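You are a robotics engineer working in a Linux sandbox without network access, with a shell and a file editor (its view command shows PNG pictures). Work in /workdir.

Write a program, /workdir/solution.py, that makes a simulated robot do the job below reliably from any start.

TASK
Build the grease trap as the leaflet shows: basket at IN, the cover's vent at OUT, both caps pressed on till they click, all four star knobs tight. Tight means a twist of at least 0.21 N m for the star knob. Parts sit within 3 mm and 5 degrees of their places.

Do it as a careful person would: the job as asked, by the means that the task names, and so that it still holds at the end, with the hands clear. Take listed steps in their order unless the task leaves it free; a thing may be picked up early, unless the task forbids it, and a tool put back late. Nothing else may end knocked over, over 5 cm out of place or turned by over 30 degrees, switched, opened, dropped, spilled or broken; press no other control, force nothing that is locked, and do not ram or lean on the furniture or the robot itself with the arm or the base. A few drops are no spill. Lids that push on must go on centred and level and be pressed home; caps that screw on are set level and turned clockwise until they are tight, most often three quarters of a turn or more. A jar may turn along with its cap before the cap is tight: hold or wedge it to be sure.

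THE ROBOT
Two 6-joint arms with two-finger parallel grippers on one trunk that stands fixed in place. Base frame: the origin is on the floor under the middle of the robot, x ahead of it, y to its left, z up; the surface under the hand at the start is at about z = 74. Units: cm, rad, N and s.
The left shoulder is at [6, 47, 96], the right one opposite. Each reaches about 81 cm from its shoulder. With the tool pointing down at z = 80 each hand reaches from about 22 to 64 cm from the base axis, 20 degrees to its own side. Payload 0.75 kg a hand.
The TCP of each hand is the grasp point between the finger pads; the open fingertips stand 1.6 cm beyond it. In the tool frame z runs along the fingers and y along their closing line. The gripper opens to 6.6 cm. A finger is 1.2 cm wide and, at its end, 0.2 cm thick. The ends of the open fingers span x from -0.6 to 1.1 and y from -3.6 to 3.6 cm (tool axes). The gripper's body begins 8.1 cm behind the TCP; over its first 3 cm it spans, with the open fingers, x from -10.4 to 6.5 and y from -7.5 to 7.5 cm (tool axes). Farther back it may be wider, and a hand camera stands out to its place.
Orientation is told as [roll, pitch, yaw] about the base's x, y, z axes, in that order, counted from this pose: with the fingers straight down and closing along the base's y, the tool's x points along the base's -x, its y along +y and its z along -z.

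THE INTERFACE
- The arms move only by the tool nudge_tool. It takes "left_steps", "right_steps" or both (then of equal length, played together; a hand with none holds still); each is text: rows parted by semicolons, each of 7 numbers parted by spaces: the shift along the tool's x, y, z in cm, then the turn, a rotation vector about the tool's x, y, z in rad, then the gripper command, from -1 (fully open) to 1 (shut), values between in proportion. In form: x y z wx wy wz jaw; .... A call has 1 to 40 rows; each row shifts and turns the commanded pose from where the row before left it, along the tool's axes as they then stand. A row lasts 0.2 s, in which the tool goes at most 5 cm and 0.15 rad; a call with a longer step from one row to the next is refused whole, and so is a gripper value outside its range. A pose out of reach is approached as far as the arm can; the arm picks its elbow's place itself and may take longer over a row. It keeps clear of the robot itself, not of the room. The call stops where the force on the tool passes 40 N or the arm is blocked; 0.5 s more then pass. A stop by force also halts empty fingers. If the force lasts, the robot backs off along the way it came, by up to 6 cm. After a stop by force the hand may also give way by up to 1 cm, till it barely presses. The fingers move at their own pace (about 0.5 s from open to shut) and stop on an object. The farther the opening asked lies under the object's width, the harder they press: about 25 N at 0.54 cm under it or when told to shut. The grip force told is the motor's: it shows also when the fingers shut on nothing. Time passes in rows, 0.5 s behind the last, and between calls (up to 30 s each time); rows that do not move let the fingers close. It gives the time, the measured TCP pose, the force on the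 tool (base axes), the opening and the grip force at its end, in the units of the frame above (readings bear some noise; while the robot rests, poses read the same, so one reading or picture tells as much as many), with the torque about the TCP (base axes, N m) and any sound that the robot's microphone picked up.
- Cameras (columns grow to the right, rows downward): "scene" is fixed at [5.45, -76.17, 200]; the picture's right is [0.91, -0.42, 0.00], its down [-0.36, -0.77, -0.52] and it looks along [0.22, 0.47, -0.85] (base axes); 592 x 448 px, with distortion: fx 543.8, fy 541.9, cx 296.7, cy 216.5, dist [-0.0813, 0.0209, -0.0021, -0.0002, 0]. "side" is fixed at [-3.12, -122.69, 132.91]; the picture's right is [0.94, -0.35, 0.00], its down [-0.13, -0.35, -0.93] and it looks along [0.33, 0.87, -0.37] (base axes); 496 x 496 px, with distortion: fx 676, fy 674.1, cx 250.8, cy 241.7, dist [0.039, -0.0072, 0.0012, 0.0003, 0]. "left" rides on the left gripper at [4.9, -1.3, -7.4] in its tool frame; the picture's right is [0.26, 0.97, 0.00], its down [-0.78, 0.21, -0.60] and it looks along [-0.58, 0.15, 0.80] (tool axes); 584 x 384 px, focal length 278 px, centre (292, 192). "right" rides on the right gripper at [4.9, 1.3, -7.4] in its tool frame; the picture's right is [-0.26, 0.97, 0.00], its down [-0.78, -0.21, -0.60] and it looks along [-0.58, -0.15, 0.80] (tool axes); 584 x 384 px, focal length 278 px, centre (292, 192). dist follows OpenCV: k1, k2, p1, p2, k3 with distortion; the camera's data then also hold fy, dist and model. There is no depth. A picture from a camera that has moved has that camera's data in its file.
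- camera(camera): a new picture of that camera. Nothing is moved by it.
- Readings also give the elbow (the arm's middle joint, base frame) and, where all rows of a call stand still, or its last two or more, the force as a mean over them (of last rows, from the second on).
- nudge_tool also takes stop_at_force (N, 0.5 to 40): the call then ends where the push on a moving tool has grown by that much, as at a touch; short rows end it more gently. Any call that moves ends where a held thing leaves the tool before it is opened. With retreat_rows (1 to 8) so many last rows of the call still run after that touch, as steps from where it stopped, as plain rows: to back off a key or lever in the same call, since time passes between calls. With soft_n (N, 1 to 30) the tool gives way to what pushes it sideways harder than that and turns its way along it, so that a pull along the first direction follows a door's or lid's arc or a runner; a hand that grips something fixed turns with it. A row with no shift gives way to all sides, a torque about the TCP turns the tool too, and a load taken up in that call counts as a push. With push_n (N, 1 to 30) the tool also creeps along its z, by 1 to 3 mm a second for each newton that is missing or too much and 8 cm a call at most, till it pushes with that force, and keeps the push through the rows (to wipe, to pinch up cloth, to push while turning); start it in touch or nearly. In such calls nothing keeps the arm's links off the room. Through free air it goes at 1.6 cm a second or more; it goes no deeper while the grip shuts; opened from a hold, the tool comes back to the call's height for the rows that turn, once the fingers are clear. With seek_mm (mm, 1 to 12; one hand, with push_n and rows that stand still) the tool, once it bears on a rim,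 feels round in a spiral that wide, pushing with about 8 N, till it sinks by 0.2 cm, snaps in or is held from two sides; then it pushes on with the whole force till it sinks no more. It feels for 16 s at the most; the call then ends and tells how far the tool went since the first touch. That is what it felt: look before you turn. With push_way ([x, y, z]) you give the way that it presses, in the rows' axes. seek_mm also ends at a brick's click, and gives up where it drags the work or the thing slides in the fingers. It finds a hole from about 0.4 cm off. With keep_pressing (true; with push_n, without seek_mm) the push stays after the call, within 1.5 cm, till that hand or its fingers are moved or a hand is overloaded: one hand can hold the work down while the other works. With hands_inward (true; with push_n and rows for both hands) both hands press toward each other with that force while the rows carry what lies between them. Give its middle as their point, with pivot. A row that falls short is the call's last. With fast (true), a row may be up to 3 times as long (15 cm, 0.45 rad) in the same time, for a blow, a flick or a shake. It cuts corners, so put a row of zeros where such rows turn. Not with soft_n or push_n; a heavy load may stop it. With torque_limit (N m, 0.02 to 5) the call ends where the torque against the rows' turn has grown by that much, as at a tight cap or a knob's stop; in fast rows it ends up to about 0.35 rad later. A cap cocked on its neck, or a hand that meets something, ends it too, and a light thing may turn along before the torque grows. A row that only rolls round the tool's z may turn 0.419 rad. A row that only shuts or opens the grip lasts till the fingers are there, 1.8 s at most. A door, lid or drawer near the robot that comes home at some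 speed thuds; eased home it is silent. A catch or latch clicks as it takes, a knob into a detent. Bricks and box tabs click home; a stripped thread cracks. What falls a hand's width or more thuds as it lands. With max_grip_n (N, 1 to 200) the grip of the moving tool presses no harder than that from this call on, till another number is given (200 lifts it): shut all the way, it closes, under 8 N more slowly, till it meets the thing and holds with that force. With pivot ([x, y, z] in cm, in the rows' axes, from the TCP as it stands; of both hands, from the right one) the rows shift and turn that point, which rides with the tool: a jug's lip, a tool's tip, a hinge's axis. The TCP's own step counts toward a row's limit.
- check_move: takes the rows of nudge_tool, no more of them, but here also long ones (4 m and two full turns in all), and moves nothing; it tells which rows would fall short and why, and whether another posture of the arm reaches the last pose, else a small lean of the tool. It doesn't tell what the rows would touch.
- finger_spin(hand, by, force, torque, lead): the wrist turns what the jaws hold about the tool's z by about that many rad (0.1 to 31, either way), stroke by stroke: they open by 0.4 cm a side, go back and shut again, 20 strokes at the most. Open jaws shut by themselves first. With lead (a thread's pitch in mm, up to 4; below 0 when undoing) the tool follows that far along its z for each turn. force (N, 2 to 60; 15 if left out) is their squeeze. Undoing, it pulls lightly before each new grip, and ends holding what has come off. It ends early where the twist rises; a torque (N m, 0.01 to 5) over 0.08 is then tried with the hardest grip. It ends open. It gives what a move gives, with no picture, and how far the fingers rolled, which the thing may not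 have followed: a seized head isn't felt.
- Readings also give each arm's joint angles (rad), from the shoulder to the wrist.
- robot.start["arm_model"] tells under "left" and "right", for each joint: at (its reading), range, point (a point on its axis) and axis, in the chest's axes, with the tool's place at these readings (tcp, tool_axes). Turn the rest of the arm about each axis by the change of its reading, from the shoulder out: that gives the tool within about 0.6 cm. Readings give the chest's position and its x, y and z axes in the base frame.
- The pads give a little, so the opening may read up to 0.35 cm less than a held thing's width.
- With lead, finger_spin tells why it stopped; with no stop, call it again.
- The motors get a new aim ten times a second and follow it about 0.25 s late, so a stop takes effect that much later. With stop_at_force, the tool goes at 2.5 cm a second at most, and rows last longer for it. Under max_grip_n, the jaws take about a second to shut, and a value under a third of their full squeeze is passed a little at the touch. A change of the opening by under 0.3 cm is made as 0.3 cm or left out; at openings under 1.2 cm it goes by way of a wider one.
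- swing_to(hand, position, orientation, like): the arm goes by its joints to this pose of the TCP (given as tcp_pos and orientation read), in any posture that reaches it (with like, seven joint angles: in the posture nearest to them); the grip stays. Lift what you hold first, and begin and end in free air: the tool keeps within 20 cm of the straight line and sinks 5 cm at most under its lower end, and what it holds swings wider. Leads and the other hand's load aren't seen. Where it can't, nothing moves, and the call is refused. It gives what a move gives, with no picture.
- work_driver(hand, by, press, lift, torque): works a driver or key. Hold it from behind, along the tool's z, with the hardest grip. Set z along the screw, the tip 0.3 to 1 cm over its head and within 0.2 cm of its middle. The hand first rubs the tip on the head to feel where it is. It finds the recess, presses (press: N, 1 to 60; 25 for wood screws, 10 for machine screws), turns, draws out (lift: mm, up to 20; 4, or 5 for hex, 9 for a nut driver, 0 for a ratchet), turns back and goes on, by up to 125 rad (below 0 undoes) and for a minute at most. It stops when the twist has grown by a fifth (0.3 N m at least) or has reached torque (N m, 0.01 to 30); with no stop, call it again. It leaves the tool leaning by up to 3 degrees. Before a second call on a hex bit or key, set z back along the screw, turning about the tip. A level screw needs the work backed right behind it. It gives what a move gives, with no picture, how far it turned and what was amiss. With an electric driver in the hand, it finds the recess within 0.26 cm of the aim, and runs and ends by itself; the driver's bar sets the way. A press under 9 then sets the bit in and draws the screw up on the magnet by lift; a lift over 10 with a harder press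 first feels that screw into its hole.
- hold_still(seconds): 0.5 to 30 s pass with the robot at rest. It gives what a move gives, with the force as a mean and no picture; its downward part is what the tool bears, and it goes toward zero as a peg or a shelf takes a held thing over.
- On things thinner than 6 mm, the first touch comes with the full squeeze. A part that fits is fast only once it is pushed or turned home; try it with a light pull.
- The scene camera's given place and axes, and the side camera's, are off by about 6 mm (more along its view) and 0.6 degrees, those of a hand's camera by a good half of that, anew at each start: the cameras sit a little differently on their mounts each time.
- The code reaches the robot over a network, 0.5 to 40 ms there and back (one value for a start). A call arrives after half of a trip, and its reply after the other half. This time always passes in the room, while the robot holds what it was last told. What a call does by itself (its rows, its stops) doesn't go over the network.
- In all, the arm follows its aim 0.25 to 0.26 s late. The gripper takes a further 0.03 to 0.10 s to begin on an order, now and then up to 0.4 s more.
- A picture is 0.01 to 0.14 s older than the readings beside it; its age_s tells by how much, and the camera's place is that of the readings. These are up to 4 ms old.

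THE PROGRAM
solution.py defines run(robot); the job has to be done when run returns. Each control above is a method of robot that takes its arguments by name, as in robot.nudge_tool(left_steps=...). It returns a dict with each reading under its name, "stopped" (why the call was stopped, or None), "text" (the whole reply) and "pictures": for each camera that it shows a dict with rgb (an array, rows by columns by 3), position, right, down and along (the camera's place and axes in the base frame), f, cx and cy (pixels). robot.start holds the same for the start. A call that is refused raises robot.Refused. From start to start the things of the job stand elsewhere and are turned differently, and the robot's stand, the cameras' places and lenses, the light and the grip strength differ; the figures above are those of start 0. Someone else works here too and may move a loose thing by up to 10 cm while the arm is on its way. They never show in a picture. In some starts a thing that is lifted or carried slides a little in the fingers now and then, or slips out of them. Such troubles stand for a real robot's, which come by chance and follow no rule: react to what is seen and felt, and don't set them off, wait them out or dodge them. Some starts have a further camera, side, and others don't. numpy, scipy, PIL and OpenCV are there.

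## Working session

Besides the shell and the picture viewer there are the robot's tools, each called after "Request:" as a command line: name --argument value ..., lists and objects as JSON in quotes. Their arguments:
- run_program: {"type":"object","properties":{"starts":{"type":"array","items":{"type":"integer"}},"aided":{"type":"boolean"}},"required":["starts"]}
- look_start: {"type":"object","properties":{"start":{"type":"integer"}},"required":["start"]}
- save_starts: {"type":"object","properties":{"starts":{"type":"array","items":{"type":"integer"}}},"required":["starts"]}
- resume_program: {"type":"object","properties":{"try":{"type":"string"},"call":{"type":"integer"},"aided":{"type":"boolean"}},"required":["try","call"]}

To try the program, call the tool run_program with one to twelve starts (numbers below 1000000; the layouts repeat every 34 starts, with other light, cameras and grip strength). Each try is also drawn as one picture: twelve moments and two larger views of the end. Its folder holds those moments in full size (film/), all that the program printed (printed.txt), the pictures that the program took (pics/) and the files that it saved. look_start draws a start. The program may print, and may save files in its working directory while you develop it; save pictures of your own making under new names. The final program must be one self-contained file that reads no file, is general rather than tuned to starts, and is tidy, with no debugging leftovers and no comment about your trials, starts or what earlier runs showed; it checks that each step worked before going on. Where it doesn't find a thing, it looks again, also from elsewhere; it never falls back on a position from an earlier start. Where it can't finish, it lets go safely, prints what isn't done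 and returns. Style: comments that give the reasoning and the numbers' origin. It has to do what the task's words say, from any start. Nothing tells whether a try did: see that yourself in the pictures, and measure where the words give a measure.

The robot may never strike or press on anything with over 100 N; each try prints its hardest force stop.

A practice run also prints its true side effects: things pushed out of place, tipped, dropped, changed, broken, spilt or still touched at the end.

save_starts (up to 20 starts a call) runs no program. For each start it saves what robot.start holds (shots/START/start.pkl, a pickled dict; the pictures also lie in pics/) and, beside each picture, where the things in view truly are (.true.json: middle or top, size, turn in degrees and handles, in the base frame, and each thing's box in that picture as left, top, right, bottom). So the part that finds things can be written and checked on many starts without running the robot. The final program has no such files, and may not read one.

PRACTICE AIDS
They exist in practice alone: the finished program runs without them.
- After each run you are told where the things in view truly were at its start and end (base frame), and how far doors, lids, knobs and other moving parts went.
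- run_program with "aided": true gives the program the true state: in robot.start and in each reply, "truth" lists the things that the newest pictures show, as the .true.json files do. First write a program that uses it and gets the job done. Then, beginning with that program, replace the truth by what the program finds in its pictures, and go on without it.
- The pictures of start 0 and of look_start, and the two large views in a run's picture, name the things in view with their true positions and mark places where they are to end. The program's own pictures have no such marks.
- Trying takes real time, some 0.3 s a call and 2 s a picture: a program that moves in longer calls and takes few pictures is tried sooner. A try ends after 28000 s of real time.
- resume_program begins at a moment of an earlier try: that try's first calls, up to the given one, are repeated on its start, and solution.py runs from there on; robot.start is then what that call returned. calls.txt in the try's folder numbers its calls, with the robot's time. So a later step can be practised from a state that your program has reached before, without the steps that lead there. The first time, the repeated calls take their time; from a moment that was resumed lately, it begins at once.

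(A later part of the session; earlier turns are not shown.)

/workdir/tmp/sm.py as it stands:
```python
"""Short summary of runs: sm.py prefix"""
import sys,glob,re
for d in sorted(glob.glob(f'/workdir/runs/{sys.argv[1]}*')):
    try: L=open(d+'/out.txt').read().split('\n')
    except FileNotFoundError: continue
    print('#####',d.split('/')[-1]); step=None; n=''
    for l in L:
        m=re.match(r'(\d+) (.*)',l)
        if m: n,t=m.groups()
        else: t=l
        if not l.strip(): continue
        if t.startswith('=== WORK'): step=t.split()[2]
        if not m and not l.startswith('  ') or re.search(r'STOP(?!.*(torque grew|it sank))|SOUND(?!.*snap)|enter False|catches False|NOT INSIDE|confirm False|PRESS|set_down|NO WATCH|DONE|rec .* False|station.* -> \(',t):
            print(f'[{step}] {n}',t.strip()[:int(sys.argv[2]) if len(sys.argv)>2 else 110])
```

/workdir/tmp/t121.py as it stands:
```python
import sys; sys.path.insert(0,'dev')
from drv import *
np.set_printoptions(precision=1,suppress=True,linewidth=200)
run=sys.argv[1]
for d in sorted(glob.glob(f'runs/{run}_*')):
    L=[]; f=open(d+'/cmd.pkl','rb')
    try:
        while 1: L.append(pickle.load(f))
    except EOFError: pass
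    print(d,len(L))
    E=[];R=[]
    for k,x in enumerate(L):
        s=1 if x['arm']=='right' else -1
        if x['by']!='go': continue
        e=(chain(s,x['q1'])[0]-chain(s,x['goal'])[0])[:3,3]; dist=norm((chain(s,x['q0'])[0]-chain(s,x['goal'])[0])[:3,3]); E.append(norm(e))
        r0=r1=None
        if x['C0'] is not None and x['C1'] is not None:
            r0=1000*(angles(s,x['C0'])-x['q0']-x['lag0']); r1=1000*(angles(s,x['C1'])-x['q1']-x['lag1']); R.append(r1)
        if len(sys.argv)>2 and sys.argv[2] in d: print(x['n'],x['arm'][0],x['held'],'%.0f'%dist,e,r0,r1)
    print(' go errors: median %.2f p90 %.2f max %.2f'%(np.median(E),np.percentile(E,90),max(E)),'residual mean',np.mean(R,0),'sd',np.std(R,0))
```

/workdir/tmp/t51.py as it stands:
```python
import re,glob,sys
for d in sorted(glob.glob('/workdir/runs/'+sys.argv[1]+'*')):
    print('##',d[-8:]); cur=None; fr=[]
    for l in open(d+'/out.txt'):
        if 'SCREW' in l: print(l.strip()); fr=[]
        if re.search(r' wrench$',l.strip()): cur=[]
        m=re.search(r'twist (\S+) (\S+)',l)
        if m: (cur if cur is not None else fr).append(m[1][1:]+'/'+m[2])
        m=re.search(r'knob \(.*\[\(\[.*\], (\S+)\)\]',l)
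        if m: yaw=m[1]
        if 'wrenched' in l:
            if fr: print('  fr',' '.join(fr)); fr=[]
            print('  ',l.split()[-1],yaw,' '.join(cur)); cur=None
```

Request:
run_program --starts '[256,257,258,259,260,261,262,263,264,265,266,267]' --aided true

```text
start 256: the program ran to its end; ended at 2150 s after 984 calls; force stops 0; side effects: none; picture: runs/057_start256/film.png
truly, at the start (base frame, cm): grease trap tank middle [43.2, 2.7, 81.2], turned 113.0 degrees; strainer basket middle [62.0, -38.9, 80.6], turned -134.0 degrees; weir plate middle [52.5, -18.4, 80.9], turned -90.0 degrees; scum plate middle [52.5, -25.6, 80.9], turned -90.0 degrees; weir plate middle [52.5, -22.0, 80.9], turned -90.0 degrees; scum plate middle [52.5, -29.2, 80.9], turned -90.0 degrees; inlet pipe middle [36.0, -20.9, 79.2], turned -90.0 degrees; outlet tee middle [35.4, -30.4, 77.7], turned -4.0 degrees; grease trap cover middle [57.7, 35.3, 76.8], turned 168.0 degrees; rodding cap middle [30.5, 31.4, 75.9], turned -104.0 degrees; star knob middle [37.5, 46.0, 75.6], turned 180.0 degrees; star knob middle [35.5, 52.5, 74.8], turned -59.0 degrees; star knob middle [37.0, 38.2, 75.6], turned -34.0 degrees; star knob middle [31.3, 39.4, 75.6], turned 180.0 degrees; vent cap middle [34.5, 24.0, 75.6], turned 180.0 degrees; trap parts board middle [45.0, -28.9, 79.1], turned -90.0 degrees
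truly, at the end (base frame, cm): grease trap tank middle [39.2, 5.4, 81.2], turned 170.0 degrees; strainer basket middle [47.7, 3.9, 80.3], turned -11.0 degrees; weir plate middle [43.2, 4.7, 80.5], turned -10.0 degrees; scum plate middle [34.6, 6.4, 80.5], turned -10.0 degrees; weir plate middle [37.5, 5.8, 80.5], turned -10.0 degrees; scum plate middle [40.3, 5.2, 80.5], turned -10.0 degrees; inlet pipe middle [51.9, 3.2, 83.6], turned -10.0 degrees; outlet tee middle [27.7, 7.4, 81.2], turned 170.0 degrees; grease trap cover middle [39.3, 5.5, 89.0], turned 170.0 degrees; rodding cap middle [29.8, 7.0, 85.4], turned 34.0 degrees; star knob middle [27.9, -1.6, 88.3], turned 102.0 degrees; star knob middle [47.6, -5.1, 88.3], turned 135.0 degrees; star knob middle [30.9, 15.9, 88.3], turned -41.0 degrees; star knob middle [50.6, 12.5, 88.3], turned -12.0 degrees; vent cap middle [29.8, 7.1, 88.7], turned 2.0 degrees

start 257: the program ran to its end; ended at 2297 s after 1034 calls; force stops 0; side effects: none; picture: runs/057_start257/film.png
truly, at the start (base frame, cm): grease trap tank middle [49.7, -3.7, 81.2], turned -1.0 degrees; strainer basket middle [70.8, -43.4, 80.7], turned -169.0 degrees; weir plate middle [61.6, -23.7, 80.9], turned -85.0 degrees; scum plate middle [62.2, -30.9, 80.9], turned -85.0 degrees; weir plate middle [61.9, -27.3, 80.9], turned -85.0 degrees; scum plate middle [62.5, -34.5, 80.9], turned -85.0 degrees; inlet pipe middle [45.3, -27.5, 79.2], turned -85.0 degrees; outlet tee middle [47.6, -35.6, 77.6], turned 139.0 degrees; grease trap cover middle [69.8, 32.7, 76.8], turned 171.0 degrees; rodding cap middle [45.9, 23.7, 75.9], turned -177.0 degrees; star knob middle [53.8, 48.6, 74.8], turned -11.0 degrees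; star knob middle [47.5, 47.5, 74.8], turned 97.0 degrees; star knob middle [47.5, 34.4, 75.6], turned 180.0 degrees; star knob middle [41.3, 34.4, 75.6], turned 180.0 degrees; vent cap middle [46.3, 15.2, 75.3], turned 66.0 degrees; lid board middle [55.0, 30.0, 74.4], turned -90.0 degrees
truly, at the end (base frame, cm): grease trap tank middle [46.0, -5.4, 81.2], turned 110.0 degrees; strainer basket middle [49.0, -13.5, 80.3], turned 110.0 degrees; weir plate middle [45.5, -3.6, 80.5], turned 110.0 degrees; scum plate middle [44.5, -0.9, 80.5], turned 110.0 degrees; weir plate middle [47.4, -9.2, 80.5], turned 110.0 degrees; scum plate middle [46.5, -6.5, 80.5], turned 110.0 degrees; inlet pipe middle [50.6, -17.5, 83.6], turned 110.0 degrees; outlet tee middle [42.0, 5.5, 81.2], turned 110.0 degrees; grease trap cover middle [46.0, -5.5, 89.0], turned 110.0 degrees; rodding cap middle [42.7, 3.6, 85.4], turned -6.0 degrees; star knob middle [34.2, 0.9, 88.3], turned -82.0 degrees; star knob middle [50.9, 7.1, 88.3], turned -19.0 degrees; star knob middle [57.9, -11.7, 88.3], turned -84.0 degrees; star knob middle [41.2, -17.9, 88.3], turned -15.0 degrees; vent cap middle [42.6, 3.5, 88.7], turned 176.0 degrees

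start 258: the program ran to its end; ended at 2241 s after 1045 calls; force stops 0; side effects: none; picture: runs/057_start258/film.png
truly, at the start (base frame, cm): grease trap tank middle [52.5, -4.2, 81.2], turned 25.0 degrees; strainer basket middle [61.2, -51.9, 79.9], turned -85.0 degrees; weir plate middle [57.5, -23.4, 80.9], turned -90.0 degrees; scum plate middle [57.5, -30.6, 80.9], turned -90.0 degrees; weir plate middle [57.5, -27.0, 80.9], turned -90.0 degrees; scum plate middle [57.5, -34.2, 80.9], turned -90.0 degrees; inlet pipe middle [41.0, -25.9, 79.2], turned -90.0 degrees; outlet tee middle [40.7, -50.4, 76.8], turned 143.0 degrees; grease trap cover middle [53.2, 31.3, 76.8], turned -87.0 degrees; rodding cap middle [34.9, 22.8, 75.9], turned 169.0 degrees; star knob middle [40.1, 49.1, 74.8], turned -88.0 degrees; star knob middle [34.6, 43.0, 75.6], turned -44.0 degrees; star knob middle [40.0, 35.0, 75.6], turned -177.0 degrees; star knob middle [35.2, 35.9, 75.6], turned -118.0 degrees; vent cap middle [38.4, 15.6, 75.3], turned -131.0 degrees; lid board middle [47.7, 31.0, 74.4], turned -87.0 degrees
truly, at the end (base frame, cm): grease trap tank middle [42.1, -3.8, 81.2], turned 122.0 degrees; strainer basket middle [46.6, -11.2, 80.3], turned 122.0 degrees; weir plate middle [44.1, -7.3, 80.5], turned 122.0 degrees; scum plate middle [39.5, 0.1, 80.5], turned 122.0 degrees; weir plate middle [41.0, -2.4, 80.5], turned 122.0 degrees; scum plate middle [42.7, -4.8, 80.5], turned 122.0 degrees; inlet pipe middle [48.9, -14.7, 83.6], turned 122.0 degrees; outlet tee middle [36.0, 6.1, 81.2], turned 122.0 degrees; grease trap cover middle [42.1, -3.9, 89.0], turned 121.0 degrees; rodding cap middle [37.1, 4.3, 85.4], turned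 111.0 degrees; star knob middle [29.2, 0.0, 88.3], turned 172.0 degrees; star knob middle [39.8, -17.0, 88.3], turned 180.0 degrees; star knob middle [44.4, 9.4, 88.3], turned 118.0 degrees; star knob middle [54.9, -7.6, 88.3], turned 1.0 degrees; vent cap middle [37.1, 4.3, 88.7], turned -13.0 degrees

start 259: the program ran to its end; ended at 2390 s after 1089 calls; force stops 0; side effects: none; picture: runs/057_start259/film.png
truly, at the start (base frame, cm): grease trap tank middle [52.8, -0.4, 81.2], turned 176.0 degrees; strainer basket middle [68.0, -45.7, 80.4], turned 140.0 degrees; weir plate middle [55.7, -23.0, 80.9], turned -89.0 degrees; scum plate middle [55.9, -30.2, 80.9], turned -89.0 degrees; weir plate middle [55.8, -26.6, 80.9], turned -89.0 degrees; scum plate middle [56.0, -33.8, 80.9], turned -89.0 degrees; inlet pipe middle [39.2, -25.9, 79.2], turned -89.0 degrees; outlet tee middle [52.0, -39.6, 77.7], turned 12.0 degrees; grease trap cover middle [60.0, 30.1, 76.8], turned -64.0 degrees; rodding cap middle [34.6, 25.0, 75.9], turned 105.0 degrees; star knob middle [41.0, 48.9, 74.8], turned -81.0 degrees; star knob middle [35.9, 39.0, 75.6], turned 75.0 degrees; star knob middle [42.5, 34.4, 75.6], turned 180.0 degrees; star knob middle [33.1, 31.3, 74.9], turned 57.0 degrees; vent cap middle [35.8, 17.5, 75.6], turned -47.0 degrees; lid board middle [50.0, 30.0, 74.4], turned -90.0 degrees
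truly, at the end (base frame, cm): grease trap tank middle [44.2, -1.2, 81.2], turned 136.0 degrees; strainer basket middle [50.4, -7.2, 80.3], turned -44.0 degrees; weir plate middle [42.9, 0.1, 80.5], turned 136.0 degrees; scum plate middle [40.8, 2.1, 80.5], turned 136.0 degrees; weir plate middle [47.2, -3.9, 80.5], turned 136.0 degrees; scum plate middle [44.9, -2.0, 80.5], turned 136.0 degrees; inlet pipe middle [53.4, -10.2, 83.6], turned 136.0 degrees; outlet tee middle [35.8, 6.9, 81.2], turned 135.0 degrees; grease trap cover middle [44.1, -1.2, 89.0], turned 136.0 degrees; rodding cap middle [37.3, 5.5, 85.4], turned -1.0 degrees; star knob middle [57.6, -1.8, 88.3], turned 70.0 degrees; star knob middle [45.1, -14.5, 88.3], turned 153.0 degrees; star knob middle [43.3, 12.2, 88.3], turned 132.0 degrees; star knob middle [30.8, -0.5, 88.3], turned 155.0 degrees; vent cap middle [37.2, 5.5, 88.7], turned 73.0 degrees

start 260: the program ran to its end; ended at 480 s after 194 calls; force stops 0; side effects: none; picture: runs/057_start260/film.png
truly, at the start (base frame, cm): grease trap tank middle [48.2, -8.2, 81.2], turned 25.0 degrees; strainer basket middle [55.3, -56.9, 80.3], turned -122.0 degrees; weir plate middle [52.5, -28.4, 80.9], turned -90.0 degrees; scum plate middle [52.5, -35.6, 80.9], turned -90.0 degrees; weir plate middle [52.5, -32.0, 80.9], turned -90.0 degrees; scum plate middle [52.5, -39.2, 80.9], turned -90.0 degrees; inlet pipe middle [36.0, -30.9, 79.2], turned -90.0 degrees; outlet tee middle [29.6, -42.1, 77.1], turned -167.0 degrees; grease trap cover middle [54.3, 24.4, 76.8], turned 60.0 degrees; rodding cap middle [33.8, 21.6, 75.9], turned 165.0 degrees; star knob middle [36.8, 35.5, 75.6], turned 179.0 degrees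; star knob middle [36.1, 44.3, 74.8], turned -63.0 degrees; star knob middle [36.7, 28.9, 75.6], turned 179.0 degrees; star knob middle [31.2, 27.1, 75.6], turned -161.0 degrees; vent cap middle [34.2, 9.8, 75.3], turned 107.0 degrees; lid board middle [44.1, 24.4, 74.4], turned -91.0 degrees
truly, at the end (base frame, cm): grease trap tank middle [39.4, -3.4, 81.2], turned -19.0 degrees; strainer basket middle [31.5, -0.8, 80.3], turned -19.0 degrees; weir plate middle [47.2, -25.5, 76.1], turned -67.0 degrees; scum plate middle [52.5, -35.6, 80.9], turned -90.0 degrees; weir plate middle [52.5, -32.5, 80.9], turned -90.0 degrees; scum plate middle [52.5, -39.2, 80.9], turned -90.0 degrees; inlet pipe middle [36.0, -30.9, 79.2], turned -90.0 degrees; outlet tee middle [29.6, -42.1, 77.1], turned -167.0 degrees; grease trap cover middle [54.3, 24.4, 76.8], turned 60.0 degrees; rodding cap middle [33.8, 21.6, 75.9], turned 165.0 degrees; star knob middle [36.8, 35.5, 75.6], turned 179.0 degrees; star knob middle [36.1, 44.3, 74.8], turned -63.0 degrees; star knob middle [36.7, 28.9, 75.6], turned 179.0 degrees; star knob middle [31.2, 27.1, 75.6], turned -161.0 degrees; vent cap middle [34.2, 9.8, 75.3], turned 107.0 degrees; trap parts board middle [45.0, -38.9, 79.1], turned -90.0 degrees

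start 261: the program ran to its end; ended at 2321 s after 1062 calls; force stops 0; side effects: none; picture: runs/057_start261/film.png
truly, at the start (base frame, cm): grease trap tank middle [49.2, -8.7, 81.2], turned 21.0 degrees; strainer basket middle [57.2, -51.7, 80.7], turned -74.0 degrees; weir plate middle [57.5, -28.4, 80.9], turned -90.0 degrees; scum plate middle [57.5, -35.6, 80.9], turned -90.0 degrees; weir plate middle [57.5, -32.0, 80.9], turned -90.0 degrees; scum plate middle [57.5, -39.2, 80.9], turned -90.0 degrees; inlet pipe middle [41.0, -30.9, 79.2], turned -90.0 degrees; outlet tee middle [52.0, -61.9, 76.3], turned -148.0 degrees; grease trap cover middle [55.5, 25.0, 76.8], turned -90.0 degrees; rodding cap middle [37.5, 20.5, 75.9], turned -180.0 degrees; star knob middle [42.0, 38.5, 75.6], turned -171.0 degrees; star knob middle [34.5, 37.9, 75.6], turned -58.0 degrees; star knob middle [42.5, 29.4, 75.6], turned -180.0 degrees; star knob middle [37.7, 30.5, 75.6], turned -133.0 degrees; vent cap middle [35.2, 12.8, 75.6], turned -30.0 degrees; lid board middle [50.0, 25.0, 74.4], turned -90.0 degrees
truly, at the end (base frame, cm): grease trap tank middle [42.7, -8.5, 81.2], turned 94.0 degrees; strainer basket middle [43.2, -17.0, 80.3], turned 94.0 degrees; weir plate middle [42.6, -6.6, 80.5], turned 94.0 degrees; scum plate middle [42.4, -3.7, 80.5], turned 94.0 degrees; weir plate middle [42.9, -12.5, 80.5], turned 94.0 degrees; scum plate middle [42.7, -9.5, 80.5], turned 94.0 degrees; inlet pipe middle [43.5, -21.3, 83.6], turned 94.0 degrees; outlet tee middle [41.8, 3.2, 81.2], turned 94.0 degrees; grease trap cover middle [42.8, -8.5, 89.0], turned 94.0 degrees; rodding cap middle [41.9, 1.1, 85.4], turned 30.0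 degrees; star knob middle [34.5, -19.1, 88.3], turned -127.0 degrees; star knob middle [50.9, 2.1, 88.3], turned -92.0 degrees; star knob middle [52.3, -17.8, 88.3], turned -91.0 degrees; star knob middle [33.1, 0.9, 88.3], turned 149.0 degrees; vent cap middle [42.0, 1.1, 88.7], turned -12.0 degrees

start 262: the program ran to its end; ended at 2110 s after 941 calls; force stops 0; side effects: none; picture: runs/057_start262/film.png
truly, at the start (base frame, cm): grease trap tank middle [41.6, -8.0, 81.2], turned 169.0 degrees; strainer basket middle [48.6, -54.1, 80.4], turned -80.0 degrees; weir plate middle [52.5, -28.4, 80.9], turned -90.0 degrees; scum plate middle [52.5, -35.6, 80.9], turned -90.0 degrees; weir plate middle [52.5, -32.0, 80.9], turned -90.0 degrees; scum plate middle [52.5, -39.2, 80.9], turned -90.0 degrees; inlet pipe middle [36.0, -30.9, 79.2], turned -90.0 degrees; outlet tee middle [39.0, -38.5, 77.1], turned -99.0 degrees; grease trap cover middle [50.5, 25.0, 76.8], turned -90.0 degrees; rodding cap middle [30.5, 22.0, 75.9], turned 20.0 degrees; star knob middle [44.8, 43.8, 74.8], turned 63.0 degrees; star knob middle [31.3, 36.0, 75.6], turned 180.0 degrees; star knob middle [37.5, 29.4, 75.6], turned 180.0 degrees; star knob middle [29.1, 28.1, 75.6], turned -156.0 degrees; vent cap middle [30.0, 14.7, 75.6], turned 11.0 degrees; lid board middle [45.0, 25.0, 74.4], turned -90.0 degrees
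truly, at the end (base frame, cm): grease trap tank middle [39.2, -6.7, 81.2], turned 125.0 degrees; strainer basket middle [44.3, -13.7, 80.3], turned 125.0 degrees; weir plate middle [41.6, -10.0, 80.5], turned 125.0 degrees; scum plate middle [36.4, -2.9, 80.5], turned 125.0 degrees; weir plate middle [38.1, -5.3, 80.5], turned 125.0 degrees; scum plate middle [39.8, -7.6, 80.5], turned 125.0 degrees; inlet pipe middle [46.7, -17.2, 83.6], turned -55.0 degrees; outlet tee middle [32.5, 2.8, 81.2], turned 125.0 degrees; grease trap cover middle [39.2, -6.6, 89.0], turned 125.0 degrees; rodding cap middle [33.7, 1.1, 85.4], turned -128.0 degrees; star knob middle [40.7, 6.6, 88.3], turned 126.0 degrees; star knob middle [37.7, -20.0, 88.3], turned -52.0 degrees; star knob middle [26.2, -3.7, 88.3], turned 28.0 degrees; star knob middle [52.2, -9.8, 88.3], turned 4.0 degrees; vent cap middle [33.7, 1.3, 88.7], turned -60.0 degrees

start 263: the program ran to its end; ended at 2284 s after 1027 calls; force stops 0; side effects: none; picture: runs/057_start263/film.png
truly, at the start (base frame, cm): grease trap tank middle [47.8, 9.1, 81.2], turned 87.0 degrees; strainer basket middle [51.1, -38.7, 80.5], turned -131.0 degrees; weir plate middle [52.5, -13.4, 80.9], turned -90.0 degrees; scum plate middle [52.5, -20.6, 80.9], turned -90.0 degrees; weir plate middle [52.5, -17.0, 80.9], turned -90.0 degrees; scum plate middle [52.5, -24.2, 80.9], turned -90.0 degrees; inlet pipe middle [36.0, -15.9, 79.2], turned -90.0 degrees; outlet tee middle [35.2, -24.1, 77.7], turned 132.0 degrees; grease trap cover middle [50.5, 40.0, 76.8], turned -90.0 degrees; rodding cap middle [35.4, 34.7, 75.9], turned 42.0 degrees; star knob middle [36.7, 58.2, 74.8], turned -141.0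 degrees; star knob middle [28.8, 56.9, 74.8], turned -48.0 degrees; star knob middle [37.5, 44.4, 75.6], turned 180.0 degrees; star knob middle [32.8, 44.5, 75.6], turned 43.0 degrees; vent cap middle [34.5, 29.0, 75.6], turned 180.0 degrees; trap parts board middle [45.0, -23.9, 79.1], turned -90.0 degrees
truly, at the end (base frame, cm): grease trap tank middle [34.4, 6.9, 81.2], turned 92.0 degrees; strainer basket middle [34.5, -1.6, 80.3], turned 91.0 degrees; weir plate middle [34.5, 2.9, 80.5], turned 92.0 degrees; scum plate middle [34.3, 11.6, 80.5], turned 92.0 degrees; weir plate middle [34.4, 8.7, 80.5], turned 92.0 degrees; scum plate middle [34.4, 5.8, 80.5], turned 92.0 degrees; inlet pipe middle [34.7, -5.9, 83.6], turned -88.0 degrees; outlet tee middle [34.1, 18.6, 81.2], turned 91.0 degrees; grease trap cover middle [34.5, 6.9, 89.0], turned 91.0 degrees; rodding cap middle [34.1, 16.5, 85.4], turned -20.0 degrees; star knob middle [25.8, -3.3, 88.3], turned 80.0 degrees; star knob middle [25.3, 16.6, 88.3], turned 138.0 degrees; star knob middle [43.6, -2.9, 88.3], turned 25.0 degrees; star knob middle [43.1, 17.1, 88.3], turned -4.0 degrees; vent cap middle [34.3, 16.5, 88.7], turned 108.0 degrees

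start 264: the program ran to its end; ended at 2029 s after 923 calls; force stops 0; side effects: none; picture: runs/057_start264/film.png
truly, at the start (base frame, cm): grease trap tank middle [49.2, -0.6, 81.2], turned 13.0 degrees; strainer basket middle [58.6, -41.0, 80.7], turned -153.0 degrees; weir plate middle [51.1, -18.7, 80.9], turned -92.0 degrees; scum plate middle [50.9, -25.9, 80.9], turned -92.0 degrees; weir plate middle [51.0, -22.3, 80.9], turned -92.0 degrees; scum plate middle [50.7, -29.5, 80.9], turned -92.0 degrees; inlet pipe middle [34.5, -20.6, 79.2], turned -92.0 degrees; outlet tee middle [33.6, -32.1, 80.4], turned -119.0 degrees; grease trap cover middle [52.2, 39.1, 76.8], turned -88.0 degrees; rodding cap middle [34.9, 30.5, 75.9], turned -43.0 degrees; star knob middle [37.0, 54.6, 74.8], turned 141.0 degrees; star knob middle [30.0, 54.2, 74.8], turned -113.0 degrees; star knob middle [37.9, 40.8, 75.6], turned -179.0 degrees; star knob middle [31.7, 40.8, 75.6], turned -179.0 degrees; vent cap middle [37.9, 24.7, 75.6], turned 99.0 degrees
truly, at the end (base frame, cm): grease trap tank middle [39.3, 1.2, 81.2], turned 100.0 degrees; strainer basket middle [40.9, -7.1, 80.3], turned 100.0 degrees; weir plate middle [39.9, -2.8, 80.5], turned 100.0 degrees; scum plate middle [38.6, 5.9, 80.5], turned 100.0 degrees; weir plate middle [39.0, 2.9, 80.5], turned 100.0 degrees; scum plate middle [39.6, 0.1, 80.5], turned 100.0 degrees; inlet pipe middle [41.6, -11.4, 83.6], turned 100.0 degrees; outlet tee middle [37.3, 12.7, 81.2], turned 101.0 degrees; grease trap cover middle [39.4, 1.3, 89.0], turned 100.0 degrees; rodding cap middle [37.7, 10.6, 85.4], turned 25.0 degrees; star knob middle [49.8, -7.1, 88.3], turned -172.0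 degrees; star knob middle [32.3, -10.2, 88.3], turned -59.0 degrees; star knob middle [46.3, 12.6, 88.3], turned 98.0 degrees; star knob middle [28.8, 9.5, 88.3], turned 95.0 degrees; vent cap middle [37.7, 10.7, 88.7], turned 64.0 degrees

start 265: the program ran to its end; ended at 2528 s after 1140 calls; force stops 0; side effects: none; picture: runs/057_start265/film.png
truly, at the start (base frame, cm): grease trap tank middle [57.8, 2.7, 81.2], turned 111.0 degrees; strainer basket middle [60.3, -39.5, 80.7], turned 71.0 degrees; weir plate middle [64.1, -18.7, 80.9], turned -94.0 degrees; scum plate middle [63.6, -25.9, 80.9], turned -94.0 degrees; weir plate middle [63.9, -22.3, 80.9], turned -94.0 degrees; scum plate middle [63.3, -29.5, 80.9], turned -94.0 degrees; inlet pipe middle [47.5, -20.0, 79.2], turned -94.0 degrees; outlet tee middle [40.5, -36.9, 77.1], turned 152.0 degrees; grease trap cover middle [65.0, 36.0, 76.8], turned 1.0 degrees; rodding cap middle [42.5, 30.5, 75.9], turned 180.0 degrees; star knob middle [39.8, 54.6, 74.8], turned 146.0 degrees; star knob middle [41.3, 46.0, 75.6], turned 180.0 degrees; star knob middle [47.5, 39.4, 75.6], turned 180.0 degrees; star knob middle [39.2, 37.8, 75.6], turned -37.0 degrees; vent cap middle [44.5, 24.0, 75.6], turned 180.0 degrees; lid board middle [55.0, 35.0, 74.4], turned -90.0 degrees
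truly, at the end (base frame, cm): grease trap tank middle [49.3, 2.1, 81.2], turned 132.0 degrees; strainer basket middle [55.1, -4.2, 80.3], turned -48.0 degrees; weir plate middle [48.1, 3.4, 80.5], turned 132.0 degrees; scum plate middle [46.2, 5.7, 80.5], turned 132.0 degrees; weir plate middle [52.0, -0.8, 80.5], turned 132.0 degrees; scum plate middle [50.1, 1.4, 80.5], turned 132.0 degrees; inlet pipe middle [57.9, -7.4, 83.6], turned 132.0 degrees; outlet tee middle [41.6, 10.9, 81.2], turned 132.0 degrees; grease trap cover middle [49.2, 2.2, 89.0], turned 132.0 degrees; rodding cap middle [43.0, 9.3, 85.4], turned 57.0 degrees; star knob middle [49.3, 15.5, 88.3], turned 69.0 degrees; star knob middle [62.6, 0.6, 88.3], turned 66.0 degrees; star knob middle [36.0, 3.7, 88.3], turned 127.0 degrees; star knob middle [49.4, -11.2, 88.3], turned -139.0 degrees; vent cap middle [42.8, 9.3, 88.7], turned 161.0 degrees

start 266: the program ran to its end; ended at 2270 s after 1031 calls; force stops 0; side effects: none; picture: runs/057_start266/film.png
truly, at the start (base frame, cm): grease trap tank middle [46.0, -9.1, 81.2], turned 82.0 degrees; strainer basket middle [56.8, -47.1, 80.7], turned -139.0 degrees; weir plate middle [52.5, -28.4, 80.9], turned -90.0 degrees; scum plate middle [52.5, -35.6, 80.9], turned -90.0 degrees; weir plate middle [52.5, -32.0, 80.9], turned -90.0 degrees; scum plate middle [52.5, -39.2, 80.9], turned -90.0 degrees; inlet pipe middle [36.0, -30.9, 79.2], turned -90.0 degrees; outlet tee middle [40.1, -52.6, 77.1], turned -41.0 degrees; grease trap cover middle [50.5, 25.0, 76.8], turned -90.0 degrees; rodding cap middle [26.5, 19.1, 75.8], turned 91.0 degrees; star knob middle [45.1, 43.6, 74.8], turned 27.0 degrees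; star knob middle [31.9, 37.9, 75.6], turned -120.0 degrees; star knob middle [37.5, 29.4, 75.6], turned -180.0 degrees; star knob middle [31.3, 29.4, 75.6], turned -180.0 degrees; vent cap middle [34.5, 14.0, 75.6], turned -180.0 degrees; lid board middle [45.0, 25.0, 74.4], turned -90.0 degrees
truly, at the end (base frame, cm): grease trap tank middle [38.5, -5.9, 81.2], turned 126.0 degrees; strainer basket middle [43.7, -12.8, 80.3], turned 127.0 degrees; weir plate middle [41.0, -9.1, 80.5], turned 126.0 degrees; scum plate middle [35.7, -2.1, 80.5], turned 126.0 degrees; weir plate middle [37.5, -4.4, 80.5], turned 126.0 degrees; scum plate middle [39.1, -6.8, 80.5], turned 126.0 degrees; inlet pipe middle [46.2, -16.3, 83.6], turned 126.0 degrees; outlet tee middle [31.5, 3.5, 81.2], turned 126.0 degrees; grease trap cover middle [38.5, -5.9, 89.0], turned 126.0 degrees; rodding cap middle [32.8, 1.8, 85.4], turned 11.0 degrees; star knob middle [25.4, -3.1, 88.3], turned 151.0 degrees; star knob middle [37.3, -19.3, 88.3], turned 153.0 degrees; star knob middle [51.6, -8.8, 88.3], turned -55.0 degrees; star knob middle [39.8, 7.4, 88.3], turned 176.0 degrees; vent cap middle [32.8, 1.8, 88.7], turned -38.0 degrees

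start 267: the program ran to its end; ended at 2234 s after 996 calls; force stops 0; side effects: none; picture: runs/057_start267/film.png
truly, at the start (base frame, cm): grease trap tank middle [43.8, -2.3, 81.2], turned 100.0 degrees; strainer basket middle [57.3, -48.1, 80.6], turned -120.0 degrees; weir plate middle [57.5, -23.4, 80.9], turned -90.0 degrees; scum plate middle [57.5, -30.6, 80.9], turned -90.0 degrees; weir plate middle [57.5, -27.0, 80.9], turned -90.0 degrees; scum plate middle [57.5, -34.2, 80.9], turned -90.0 degrees; outlet tee middle [33.3, -55.6, 76.3], turned -15.0 degrees; grease trap cover middle [55.5, 30.0, 76.8], turned -90.0 degrees; rodding cap middle [34.7, 21.5, 75.9], turned -4.0 degrees; star knob middle [45.3, 48.9, 74.8], turned -92.0 degrees; star knob middle [36.8, 49.1, 74.8], turned 45.0 degrees; star knob middle [42.5, 34.4, 75.6], turned 180.0 degrees; star knob middle [33.3, 32.8, 75.2], turned -116.0 degrees; vent cap middle [39.5, 19.0, 75.6], turned 180.0 degrees; lid board middle [50.0, 30.0, 74.4], turned -90.0 degrees
truly, at the end (base frame, cm): grease trap tank middle [44.3, 0.1, 81.2], turned -37.0 degrees; strainer basket middle [37.4, 5.1, 80.3], turned 144.0 degrees; weir plate middle [41.0, 2.4, 80.5], turned 143.0 degrees; scum plate middle [48.2, -2.7, 80.5], turned 143.0 degrees; weir plate middle [45.7, -1.1, 80.5], turned 143.0 degrees; scum plate middle [43.3, 0.7, 80.5], turned 143.0 degrees; inlet pipe middle [34.0, 7.7, 83.6], turned 143.0 degrees; outlet tee middle [53.7, -6.9, 81.2], turned -36.0 degrees; grease trap cover middle [44.2, 0.1, 89.0], turned -36.0 degrees; rodding cap middle [52.1, -5.6, 85.4], turned -174.0 degrees; star knob middle [57.7, 1.3, 88.3], turned 24.0 degrees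; star knob middle [41.6, 13.2, 88.3], turned -9.0 degrees; star knob middle [47.1, -13.0, 88.3], turned -9.0 degrees; star knob middle [31.0, -1.1, 88.3], turned -78.0 degrees; vent cap middle [52.0, -5.6, 88.7], turned -171.0 degrees
```

```bash
cd /workdir; export OMP_NUM_THREADS=1; awk '/WORK 1 /{p=1} p' runs/057_start260/out.txt | cut -c1-220 | head -70; python tmp/t121.py 057 | grep "go err" | cut -c1-50
```

```text
108 === WORK 1 weir plate [-4.  0.]
108 CK step1 292s cpu58
112  rec weir plate True (52.67 -27.97 75.42 y-90.0 t0.6) E[0.17 0.36 0.62] Y-90 T0
112  station (39.3,-3.3,-19) -> None
112  take right weir plate 13
120   took 0.3 lean 7 E[-0.03 -0.01  0.57] Y-90 T0
121  insert right lean 7
121 CK insert1 317s cpu59
122   held 0.78 n78 hold [ 1.39  0.01 11.99] -6 0.3
125    STOP nudge_tool stopped in row 6 (right hand): the held thing left the tool; the commanded pose is now the measured one
125   GOFAIL the right arm was stopped: stopped in row 6 (right hand): the held thing left the tool; the commanded pose is now the measured one [ 0.59  0.41  1.22 -0.04  1.4   0.23] [ 0.98  0.61  0.79  0.02  1.63 -0.26] 
weir plate: the right arm was stopped: stopped in row 6 (right hand): the held thing left the tool; the commanded pose is now the measured one
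125  RECOVER False
125   release (13.50 -13.47 13.42 y-50.6 t0.6) [2.3 1.4 1.4] 0.0
125   ease [2.3 1.4 1.4] (47.73 -20.30 99.75 y-159.4 t173.0)
127   spring [-0.01  0.01  0.  ] release
133  rec tank True (39.33 -3.35 74.27 y-18.9 t0.1) E[-0.09  0.05  0.17] Y-19 T0
133 === WORK 1 weir plate [-4.  0.]
133 CK step1 340s cpu62
137  rec weir plate True (47.02 -19.54 74.10 y-69.5 t72.3) E[-0.05  0.15 -0.15] Y-67 T78
weir plate: no grasp reaches the weir plate and its place
137  RECOVER True
141  rec tank True (39.33 -3.34 74.30 y-18.9 t0.2) E[-0.04  0.05  0.2 ] Y-19 T0
141 === WORK 1 weir plate [-4.  0.]
141 CK step1 360s cpu64
145  rec weir plate True (46.86 -19.57 74.82 y-67.9 t76.0) E[-0.12  0.02  0.19] Y-67 T78
weir plate: no grasp reaches the weir plate and its place
145  RECOVER False
150  rec tank True (39.32 -3.38 74.26 y-18.9 t0.0) E[-0.08  0.01  0.16] Y-19 T0
150 === WORK 1 weir plate [-4.  0.]
150 CK step1 381s cpu66
154  rec weir plate True (46.84 -19.64 74.85 y-67.1 t76.0) E[-0.16 -0.05  0.23] Y-67 T78
weir plate: no grasp reaches the weir plate and its place
154  RECOVER True
158  rec tank True (39.32 -3.38 74.27 y-18.9 t0.0) E[-0.08  0.02  0.17] Y-19 T0
158 === WORK 1 weir plate [-4.  0.]
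158 CK step1 400s cpu68
162  rec weir plate True (46.84 -19.63 74.86 y-67.0 t75.8) E[-0.16 -0.04  0.26] Y-67 T78
weir plate: no grasp reaches the weir plate and its place
162  RECOVER False
166  rec tank True (39.31 -3.33 74.25 y-18.8 t0.1) E[-0.1   0.06  0.15] Y-19 T0
166 === WORK 1 weir plate [-4.  0.]
166 CK step1 418s cpu70
170  rec weir plate True (46.88 -19.64 74.89 y-67.1 t75.9) E[-0.12 -0.05  0.27] Y-67 T78
weir plate: no grasp reaches the weir plate and its place
170  RECOVER True
174  rec tank True (39.30 -3.39 74.25 y-18.9 t0.0) E[-0.09  0.01  0.15] Y-19 T0
174 === WORK 1 weir plate [-4.  0.]
174 CK step1 436s cpu72
178  rec weir plate True (46.84 -19.64 74.87 y-67.2 t75.8) E[-0.16 -0.05  0.27] Y-67 T78
weir plate: no grasp reaches the weir plate and its place
178  RECOVER False
182  rec tank True (39.31 -3.38 74.26 y-18.9 t0.1) E[-0.08  0.01  0.16] Y-19 T0
182 === WORK 1 weir plate [-4.  0.]
182 CK step1 454s cpu74
186  rec weir plate True (46.85 -19.64 74.85 y-67.0 t75.8) E[-0.15 -0.05  0.25] Y-67 T78
weir plate: no grasp reaches the weir plate and its place
186  RECOVER True
190  rec tank True (39.32 -3.37 74.25 y-18.9 t0.1) E[-0.08  0.02  0.15] Y-19 T0
190 === WORK 1 weir plate [-4.  0.]
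190 CK step1 473s cpu76
194  rec weir plate True (46.84 -19.63 74.85 y-66.9 t76.0) E[-0.15 -0.04  0.23] Y-67 T78
weir plate: no grasp reaches the weir plate and its place
194 Traceback (most recent call last):
  File "/workdir/dev/drv.py", line 65, in main
    try: w.build()
         ~~~~~~~^^
  File "/workdir/dev/me_main.py", line 138, in build
    raise Setback(f"{TRIES} tries were in vain") from None
m1_geom.Setback: 9 tries were in vain
 go errors: median 0.22 p90 0.47 max 0.69 residual
 go errors: median 0.29 p90 0.49 max 1.80 residual
 go errors: median 0.32 p90 0.54 max 0.94 residual
 go errors: median 0.28 p90 0.50 max 0.81 residual
 go errors: median 0.31 p90 0.52 max 22.19 residua
 go errors: median 0.29 p90 0.47 max 0.78 residual
 go errors: median 0.25 p90 0.42 max 0.71 residual
 go errors: median 0.27 p90 0.48 max 1.05 residual
 go errors: median 0.25 p90 0.41 max 0.63 residual
 go errors: median 0.32 p90 0.58 max 1.08 residual
 go errors: median 0.22 p90 0.47 max 1.30 residual
 go errors: median 0.28 p90 0.47 max 0.92 residual
```

```bash
cd /workdir; python tmp/sm.py 057 120 | grep -v "station\|set_down\|DONE"; python tmp/t51.py 057 2>&1 | tail -14
```

```text
##### 057_start256
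##### 057_start257
[9] 455 star knob: the star knob is no longer where it was
[9] 466 rec star knob False (41.12 34.92 74.81 y0.5 t0.0) E[-4.68 -3.88  0.01] Y-175 T0
##### 057_start258
[4] 235 enter False height 12.24 (0.54 0.35 12.25 y-0.3 t1.5) [-0.8 -1.8 13.2]
[11] 773 catches False (-0.12 0.34 1.88 y22.7 t1.1) [-6.4  7.7 -3.4] drift [-0.1   0.18]
##### 057_start259
[1] 158 NOT INSIDE
[12] 900 catches False (-0.06 0.08 1.95 y22.1 t1.0) [-1.  -1.2 -3.4] drift [0. 0.]
[12] 911 catches False (-0.39 -0.08 1.91 y18.8 t0.2) [-0.6 -1.  -3.3] drift [-0.04  0.07]
[12] 922 catches False (0.11 -0.45 1.82 y20.8 t0.5) [-0.6 -1.2 -2.8] drift [-0.13  0.08]
[12] 953 catches False (-0.40 0.04 2.22 y18.1 t0.3) [-0.5  0.6 -4.6] drift [-0.1   0.18]
##### 057_start260
[1] 125 STOP nudge_tool stopped in row 6 (right hand): the held thing left the tool; the commanded pose is now the measured one
[1] 125 weir plate: the right arm was stopped: stopped in row 6 (right hand): the held thing left the tool; the commanded pose i
[1] 137 weir plate: no grasp reaches the weir plate and its place
[1] 145 weir plate: no grasp reaches the weir plate and its place
[1] 154 weir plate: no grasp reaches the weir plate and its place
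[1] 162 weir plate: no grasp reaches the weir plate and its place
[1] 170 weir plate: no grasp reaches the weir plate and its place
[1] 178 weir plate: no grasp reaches the weir plate and its place
[1] 186 weir plate: no grasp reaches the weir plate and its place
[1] 194 weir plate: no grasp reaches the weir plate and its place
[1] 194 m1_geom.Setback: 9 tries were in vain
##### 057_start261
[4] 236 enter False height 12.22 (0.35 0.32 12.22 y-0.1 t1.5) [ 1.5 -1.3 14.2]
[6] 359 NOT INSIDE
[10] 640 NO WATCH
[12] 969 star knob: the tank is no longer where it was
##### 057_start262
[4] 235 NOT INSIDE
[11] 686 star knob: the star knob is no longer where it was
[11] 696 rec star knob False (44.67 44.11 73.88 y3.3 t0.0) E[-9.53 -0.69 -0.12] Y66 T0
##### 057_start263
[2] 168 enter False height 12.39 (0.23 0.53 12.39 y0.1 t1.9) [0.1 0.3 9.8]
[5] 315 NOT INSIDE
[11] 765 star knob: the knob is not seen on its stud
##### 057_start264
[11] 690 catches False (0.36 -0.30 2.17 y22.9 t1.3) [-1.6  1.2 -3.5] drift [0. 0.]
##### 057_start265
[9] 564 star knob: the star knob is no longer where it was
[9] 575 rec star knob False (41.65 46.07 74.84 y-0.0 t0.0) E[2.45 8.27 0.04] Y-37 T0
##### 057_start266
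[7] 316 rec rodding cap False (26.17 18.91 73.41 y-1.0 t17.7) E[ 0.   -0.1  -1.29] Y91 T93
[7] 384 rec rodding cap False (31.15 19.62 76.63 y180.0 t90.0) E[0.95 0.17 0.03] Y1 T93
[7] 390 rec rodding cap False (30.84 19.34 76.09 y-178.8 t93.5) E[ 0.62 -0.12 -0.58] Y1 T93
[7] 396 rec rodding cap False (30.79 20.92 74.28 y0.2 t4.1) E[ 0.64  0.25 -1.18] Y1 T93
##### 057_start267
   0.35 176.0 .34/2.81 .45/2.81 .47/2.81
## start267
468 === SCREW left range 325
  fr .07/2.84 .08/2.82 .08/2.73 .09/2.84 .11/2.84 .05/2.73 .09/2.82
   0.28 152.0 .11/2.82 .10/2.77 .22/2.75 .23/2.73 .27/2.73 .27/2.73 .33/2.73 .36/2.75 .36/2.77 .35/2.79 .31/2.82 .32/2.84
602 === SCREW right range 325
  fr .08/2.73 .10/2.82 .11/2.82 .12/2.73 .06/2.82 .07/2.84 .09/2.73
   0.31 -8.0 .22/2.73 .25/2.73 .28/2.73 .28/2.73 .37/2.73 .42/2.73 .38/2.75
721 === SCREW left range 325
  fr .05/2.84 .09/2.79 .12/2.73 .09/2.84 .11/2.84 .10/2.73 .08/2.84
   0.35 -8.0 .21/2.84 .24/2.86 .28/2.86 .19/2.84 .22/2.84 .18/2.79 .02/2.77 .25/2.75 .24/2.75 .38/2.75 .36/2.75 .42/2.75 .46/2.75
860 === SCREW right range 325
  fr .13/2.84 .13/2.73 .06/2.84 .10/2.84 .11/2.73 .12/2.84 .13/2.84
   0.36 -78.0 .25/2.86 .26/2.86 .23/2.86 .22/2.84 .14/2.82 .08/2.77 .29/2.75 .42/2.75 .42/2.75 .53/2.75
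```

```bash
cd /workdir; cat dev/m3_parts.py; grep -h -A4 "take right .* plate" runs/057_*/out.txt | grep "held" | awk '{print $6,$7,$8,$9,$10,$11,$12}' | tr '\n' ';'; grep -l "held thing left" runs/0[345]*/out.txt runs/0[345]*/printed.txt 2>/dev/null
```

```text
from m2_shape import *
# ======================================================================================
# The kit. All sizes were measured by fitting these shapes to close pictures of the parts.
# Each frame has z up when the part is built in, and x along the flow, from IN to OUT.
# ======================================================================================
BOTH = (-1, 1)
TABLE = 74.0
STAND = TABLE + 0.2                             # the height of the tank's frame
RIM = 12.8                                      # top of the tank's walls and flanges
FLOOR = 0.3                                     # the walls are as thick
RIBS = 2.9                                      # from one plate's slot to the next
SLOTS = -4.0 + RIBS * np.arange(4)
CRADLE = -8.5
NOTCH = 12.85                                   # middle of the end walls
STUDS = [(x, y) for x in (-10.0, 10.0) for y in (-8.9, 8.9)]
STUD_TOP = 14.2
FITTINGS = ("inlet pipe", "outlet tee")
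RISER = -3.25                                   # the tee's upright pipe, from its plate
VENT = 9.6
LID = 0.5                                       # thickness of the cover


def tank_shape():
    solids, lines = [box(-13, 13, -8, 8, 0, FLOOR), box(7.43, 11.8, -0.3, 0.3, FLOOR, 1.45)], []
    solids += [pipe(stud, 2, RIM, STUD_TOP, 0.29) for stud in STUDS]
    for s in BOTH:
        solids += [box(-13, 13, s * 7.7, s * 8, FLOOR, RIM), box(-13, 13, s * 8, s * 9.88, RIM - 0.4, RIM),
                   box(s * 12.7, s * 13, -7.7, 7.7, FLOOR, 7)]
        lines.append(((-13, s * 8, RIM), (13, s * 8, RIM)))        # the seam between wall and flange
        for u in BOTH:
            solids.append(prism([(u * 1.85, 7), (u * 7.7, 7), (u * 7.7, RIM), (u * 2.1, RIM), (u * 1.85, 12.4)],
                                0, s * 12.7, s * 13))
            for x in SLOTS:                                        # ribs, flared at the top
                a, b = x + u * 0.3, x + u * 0.55
                solids += [prism(outline, 1, s * 7.1, s * 7.7) for outline in (
                    [(FLOOR, a), (11.9, a), (11.9, b), (FLOOR, b)],
                    [(11.9, a), (12.66, a + u * 0.22), (12.66, a + u * 0.32), (11.9, b)])]
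        lean = s * np.array([0, 0.62, 0.74, 0.3])                  # the cradle's walls form a funnel
        heights = (FLOOR, 1.95, 1.95, FLOOR)
        solids += [prism(list(zip(heights, CRADLE + s * 3.02 + lean)), 1, -4.03, 4.03),
                   prism(list(zip(s * 5.63 + lean, heights)), 0, CRADLE - 2.5, CRADLE + 2.5)]
    return Shape(solids, 0.8, lines)


def basket_shape():
    solids = [box(-2.9, 2.9, -5.5, 5.5, 0, 0.25), box(-0.6, 0.6, -5.5, 5.5, 10.7, 11.8)]
    for s in BOTH:
        solids += [box(s * 2.65, s * 2.9, -5.5, 5.5, 0.25, 6), box(-2.65, 2.65, s * 5.25, s * 5.5, 0.25, 6),
                   box(-0.6, 0.6, s * 5.2, s * 5.5, 6, 10.7)]
    return Shape(solids, 0.4)


def plate_shape(low, high):
    """A baffle that is open between these heights."""
    solids = [box(-0.2, 0.2, s * 5.55, s * 7.55, low, high) for s in BOTH]
    solids += [box(-0.2, 0.2, -7.55, 7.55, a, b) for a, b in ((0, low), (high, 12.2)) if b > a]
    return Shape(solids, 0.4)


def fitting_shape(*inner):
    """A plate with a groove for the tank's wall and a stub outside (+x), and what it has inside."""
    cheeks = [prism([(0, s * 0.55), (6.4, s * 0.55), (6.4, s * 0.21), (0.5, s * 0.21), (0, s * 0.47)], 1, -2.6, 2.6)
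              for s in BOTH]
    return Shape([box(-0.21, 0.21, -1.8, 1.8, 0.6, 6.4), *cheeks, pipe((0, 2.6), 0, 0.55, 2.6, 1.6, 1.38), *inner],
                 0.25)


def cover_shape():
    solids = [box(-13, 13, -9.9, 9.9, 0, LID), box(-4.45, 4.45, -0.68, 0.68, 3.0, 4.05),
              *(box(s * 3.05, s * 4.15, -0.6, 0.6, LID, 3.0) for s in BOTH),
              pipe((VENT, 0), 2, LID, 0.85, 1.5), pipe((VENT, 0), 2, 0.85, 1.85, 1.02, 0.72)]
    label = [(-6.05, -6.53, LID), (6.05, -6.53, LID), (6.05, -3.5, LID), (-6.05, -3.5, LID)]
    return Shape(solids, 0.5, list(zip(label, np.roll(label, 1, 0))),
                 [(np.array([*stud, LID]), 2, 0.35) for stud in STUDS])


def closed_tank_shape():
    hull = Shape([box(-13, 13, -8, 8, 0, RIM), box(-13, 13, -9.88, 9.88, RIM - 0.4, RIM),
                  *(pipe(stud, 2, RIM, STUD_TOP, 0.29) for stud in STUDS)], 0.5)
    return joined([(cover_shape(), shift(RIM * Z)), (hull, np.eye(4))], 0.5)


def knob_shape():
    lobes = np.array([(1.56, 0.05), (1.43, 0.25), (0.95, 0.55), (-0.95, 0.55), (-1.43, 0.25), (-1.56, 0.05)])
    lobes = np.vstack([lobes, -lobes])
    solids = [prism(lobes @ rot(Z * k * np.pi / 3)[:2, :2], 2, 0.52, 1.6) for k in range(3)]
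    for solid in solids:                        # the lobes are rounded: only their upper and lower edges show
        del solid.lines[:len(lobes)]
    return Shape(solids + [pipe((0, 0), 2, 0, 0.52, 0.7)], 0.15, rings=[(1.6 * Z, 2, 0.31)])


def rack_shape():
    """The board with the four plate slots and the two notched stands for the pipes."""
    solids = [box(-13, 13, -16, 16, 0, 0.8)]
    solids += [box(x + s * 0.4, x + s * 0.8, -0.5, 15.5, 0.8, 2.8) for x in RACK_SLOTS for s in BOTH]
    for x, notch, top in ((-8.0, 2.6, 6.3), (7.25, 6.4, 10.25)):
        solids.append(box(x - 0.15, x + 0.15, -12.4, -5.6, 0.8, notch))
        solids += [box(x - 0.15, x + 0.15, -9 + s * 1.85, -9 + s * 3.4, notch, top) for s in BOTH]
    return Shape(solids, 0.5)


RACK_SLOTS = (-10.55, -6.95, -3.35, 0.25)
SHAPES = {
    "tank": tank_shape(),
    "basket": basket_shape(),
    "weir plate": plate_shape(7.15, 10.2),
    "scum plate": plate_shape(0, 3.5),
    "inlet pipe": fitting_shape(pipe((0, 2.6), 0, -2.6, -0.55, 1.6, 1.38)),
    "outlet tee": fitting_shape(pipe((0, 2.6), 0, -1.8, -0.55, 1.6), pipe((RISER, 0), 2, -4.8, 4.6, 1.6, 1.38)),
    "rodding cap": Shape([pipe((0, 0), 2, 0.7, 2.3, 1.83), pipe((0, 0), 2, 0, 0.7, 1.3)], 0.2),
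    "cover": cover_shape(),
    "closed tank": closed_tank_shape(),
    "stud": Shape([pipe((0, 0), 2, 0, 0.76, 0.29)], 0.1, rings=[(0.9 * Z, 2, 0.19)]),       # the end above the cover
    "star knob": knob_shape(),
    "vent cap": Shape([pipe((0, 0), 2, 0, 1.6, 1.42)], 0.2, rings=[(0 * Z, 2, 1.05)]),
    "rack": rack_shape(),
    "board": Shape([box(-14, 14, -16, 16, 0, 0.8)], 0.8),
}
[ 1.33 0.03 11.7 ] -16 0.3;[-2.36 -0.04 12.01] -8 0.3  ;[ 1.14 0.01 11.89] 14 0.3 ;[ 0.58 -0.03 12.34] 16 0.3 ;[6.15 0.11 9.92] -32 0.3  ;[-0.88 -0.01 12.42] -15 0.3  ;[-1.39 0.29 12.05] -15 0.3  ;[-0.96 0.09 12.46] -15 0.3  ;[ 4.8 0.18 10.59] -24 0.32 ;[-0.9 0.07 12.46] -15 0.32  ;[-0.44 0.17 12.59] -16 0.32  ;[-0.7 0.09 12.45] -15 0.32  ;[ 4.37 0.08 11.15] -23 0.31 ;[-2.55 -0.05 12.15] -7 0.31  ;[-2.11 -0.02 12.05] -9 0.31  ;[-2.61 -0.05 12.06] -7 0.31  ;[ 1.39 0.01 11.99] -6 0.3 ;[ 1.52 0.11 11.57] -17 0.31 ;[-2.57 0.07 12.21] -7 0.31  ;[-1.67 0.11 12.66] -7 0.31  ;[-0.75 0.09 12.25] -16 0.31  ;[ 3.28 -0.04 11.08] -17 0.3 ;[-4.2 0.09 11.52] 1 0.3  ;[-2.06 0.03 11.67] 1 0.3  ;[-0.13 0.11 11.45] 0 0.3  ;[ 2.8 -0.02 11.16] -15 0.31 ;[-2.46 0.01 11.94] -7 0.31  ;[ 0.92 0.01 12.24] 15 0.31 ;[-0.91 -0.05 12.27] 24 0.31  ;[ 1.22 0.02 11.45] -16 0.31 ;[-2.45 -0.07 12.17] -7 0.31  ;[-2.53 -0.01 11.9 ] -7 0.31 ;[-2.58 -0.01 11.94] -7 0.31  ;[-0.53 -0.09 12.29] -16 0.29  ;[-0.97 -0.01 12.25] -15 0.29  ;[-0.44 -0. 12.02] 22 0.29  ;[ 1.63 -0.03 11.84] 13 0.29 ;[ 1.81 0.13 11.41] -9 0.29 ;[-2.14 0.04 11.64] 1 0.29  ;[-2.17 0.12 11.7 ] 1 0.29 ;[-2.1 0.07 11.5 ] 0 0.29 ;[ 1.84 0.05 11.37] -9 0.33 ;[-3.91 -0.07 11.73] -0 0.33  ;[-2.39 0.09 12.12] -8 0.33  ;[-2.43 0.05 12.06] -7 0.33  ;runs/032_start0/out.txt
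runs/032_start14/out.txt
runs/039_start120/out.txt
runs/039_start125/out.txt
runs/039_start127/out.txt
runs/041_start167/out.txt
runs/046_start178/out.txt
runs/046_start179/out.txt
runs/046_start180/out.txt
runs/057_start260/out.txt
runs/047_start225/printed.txt
```

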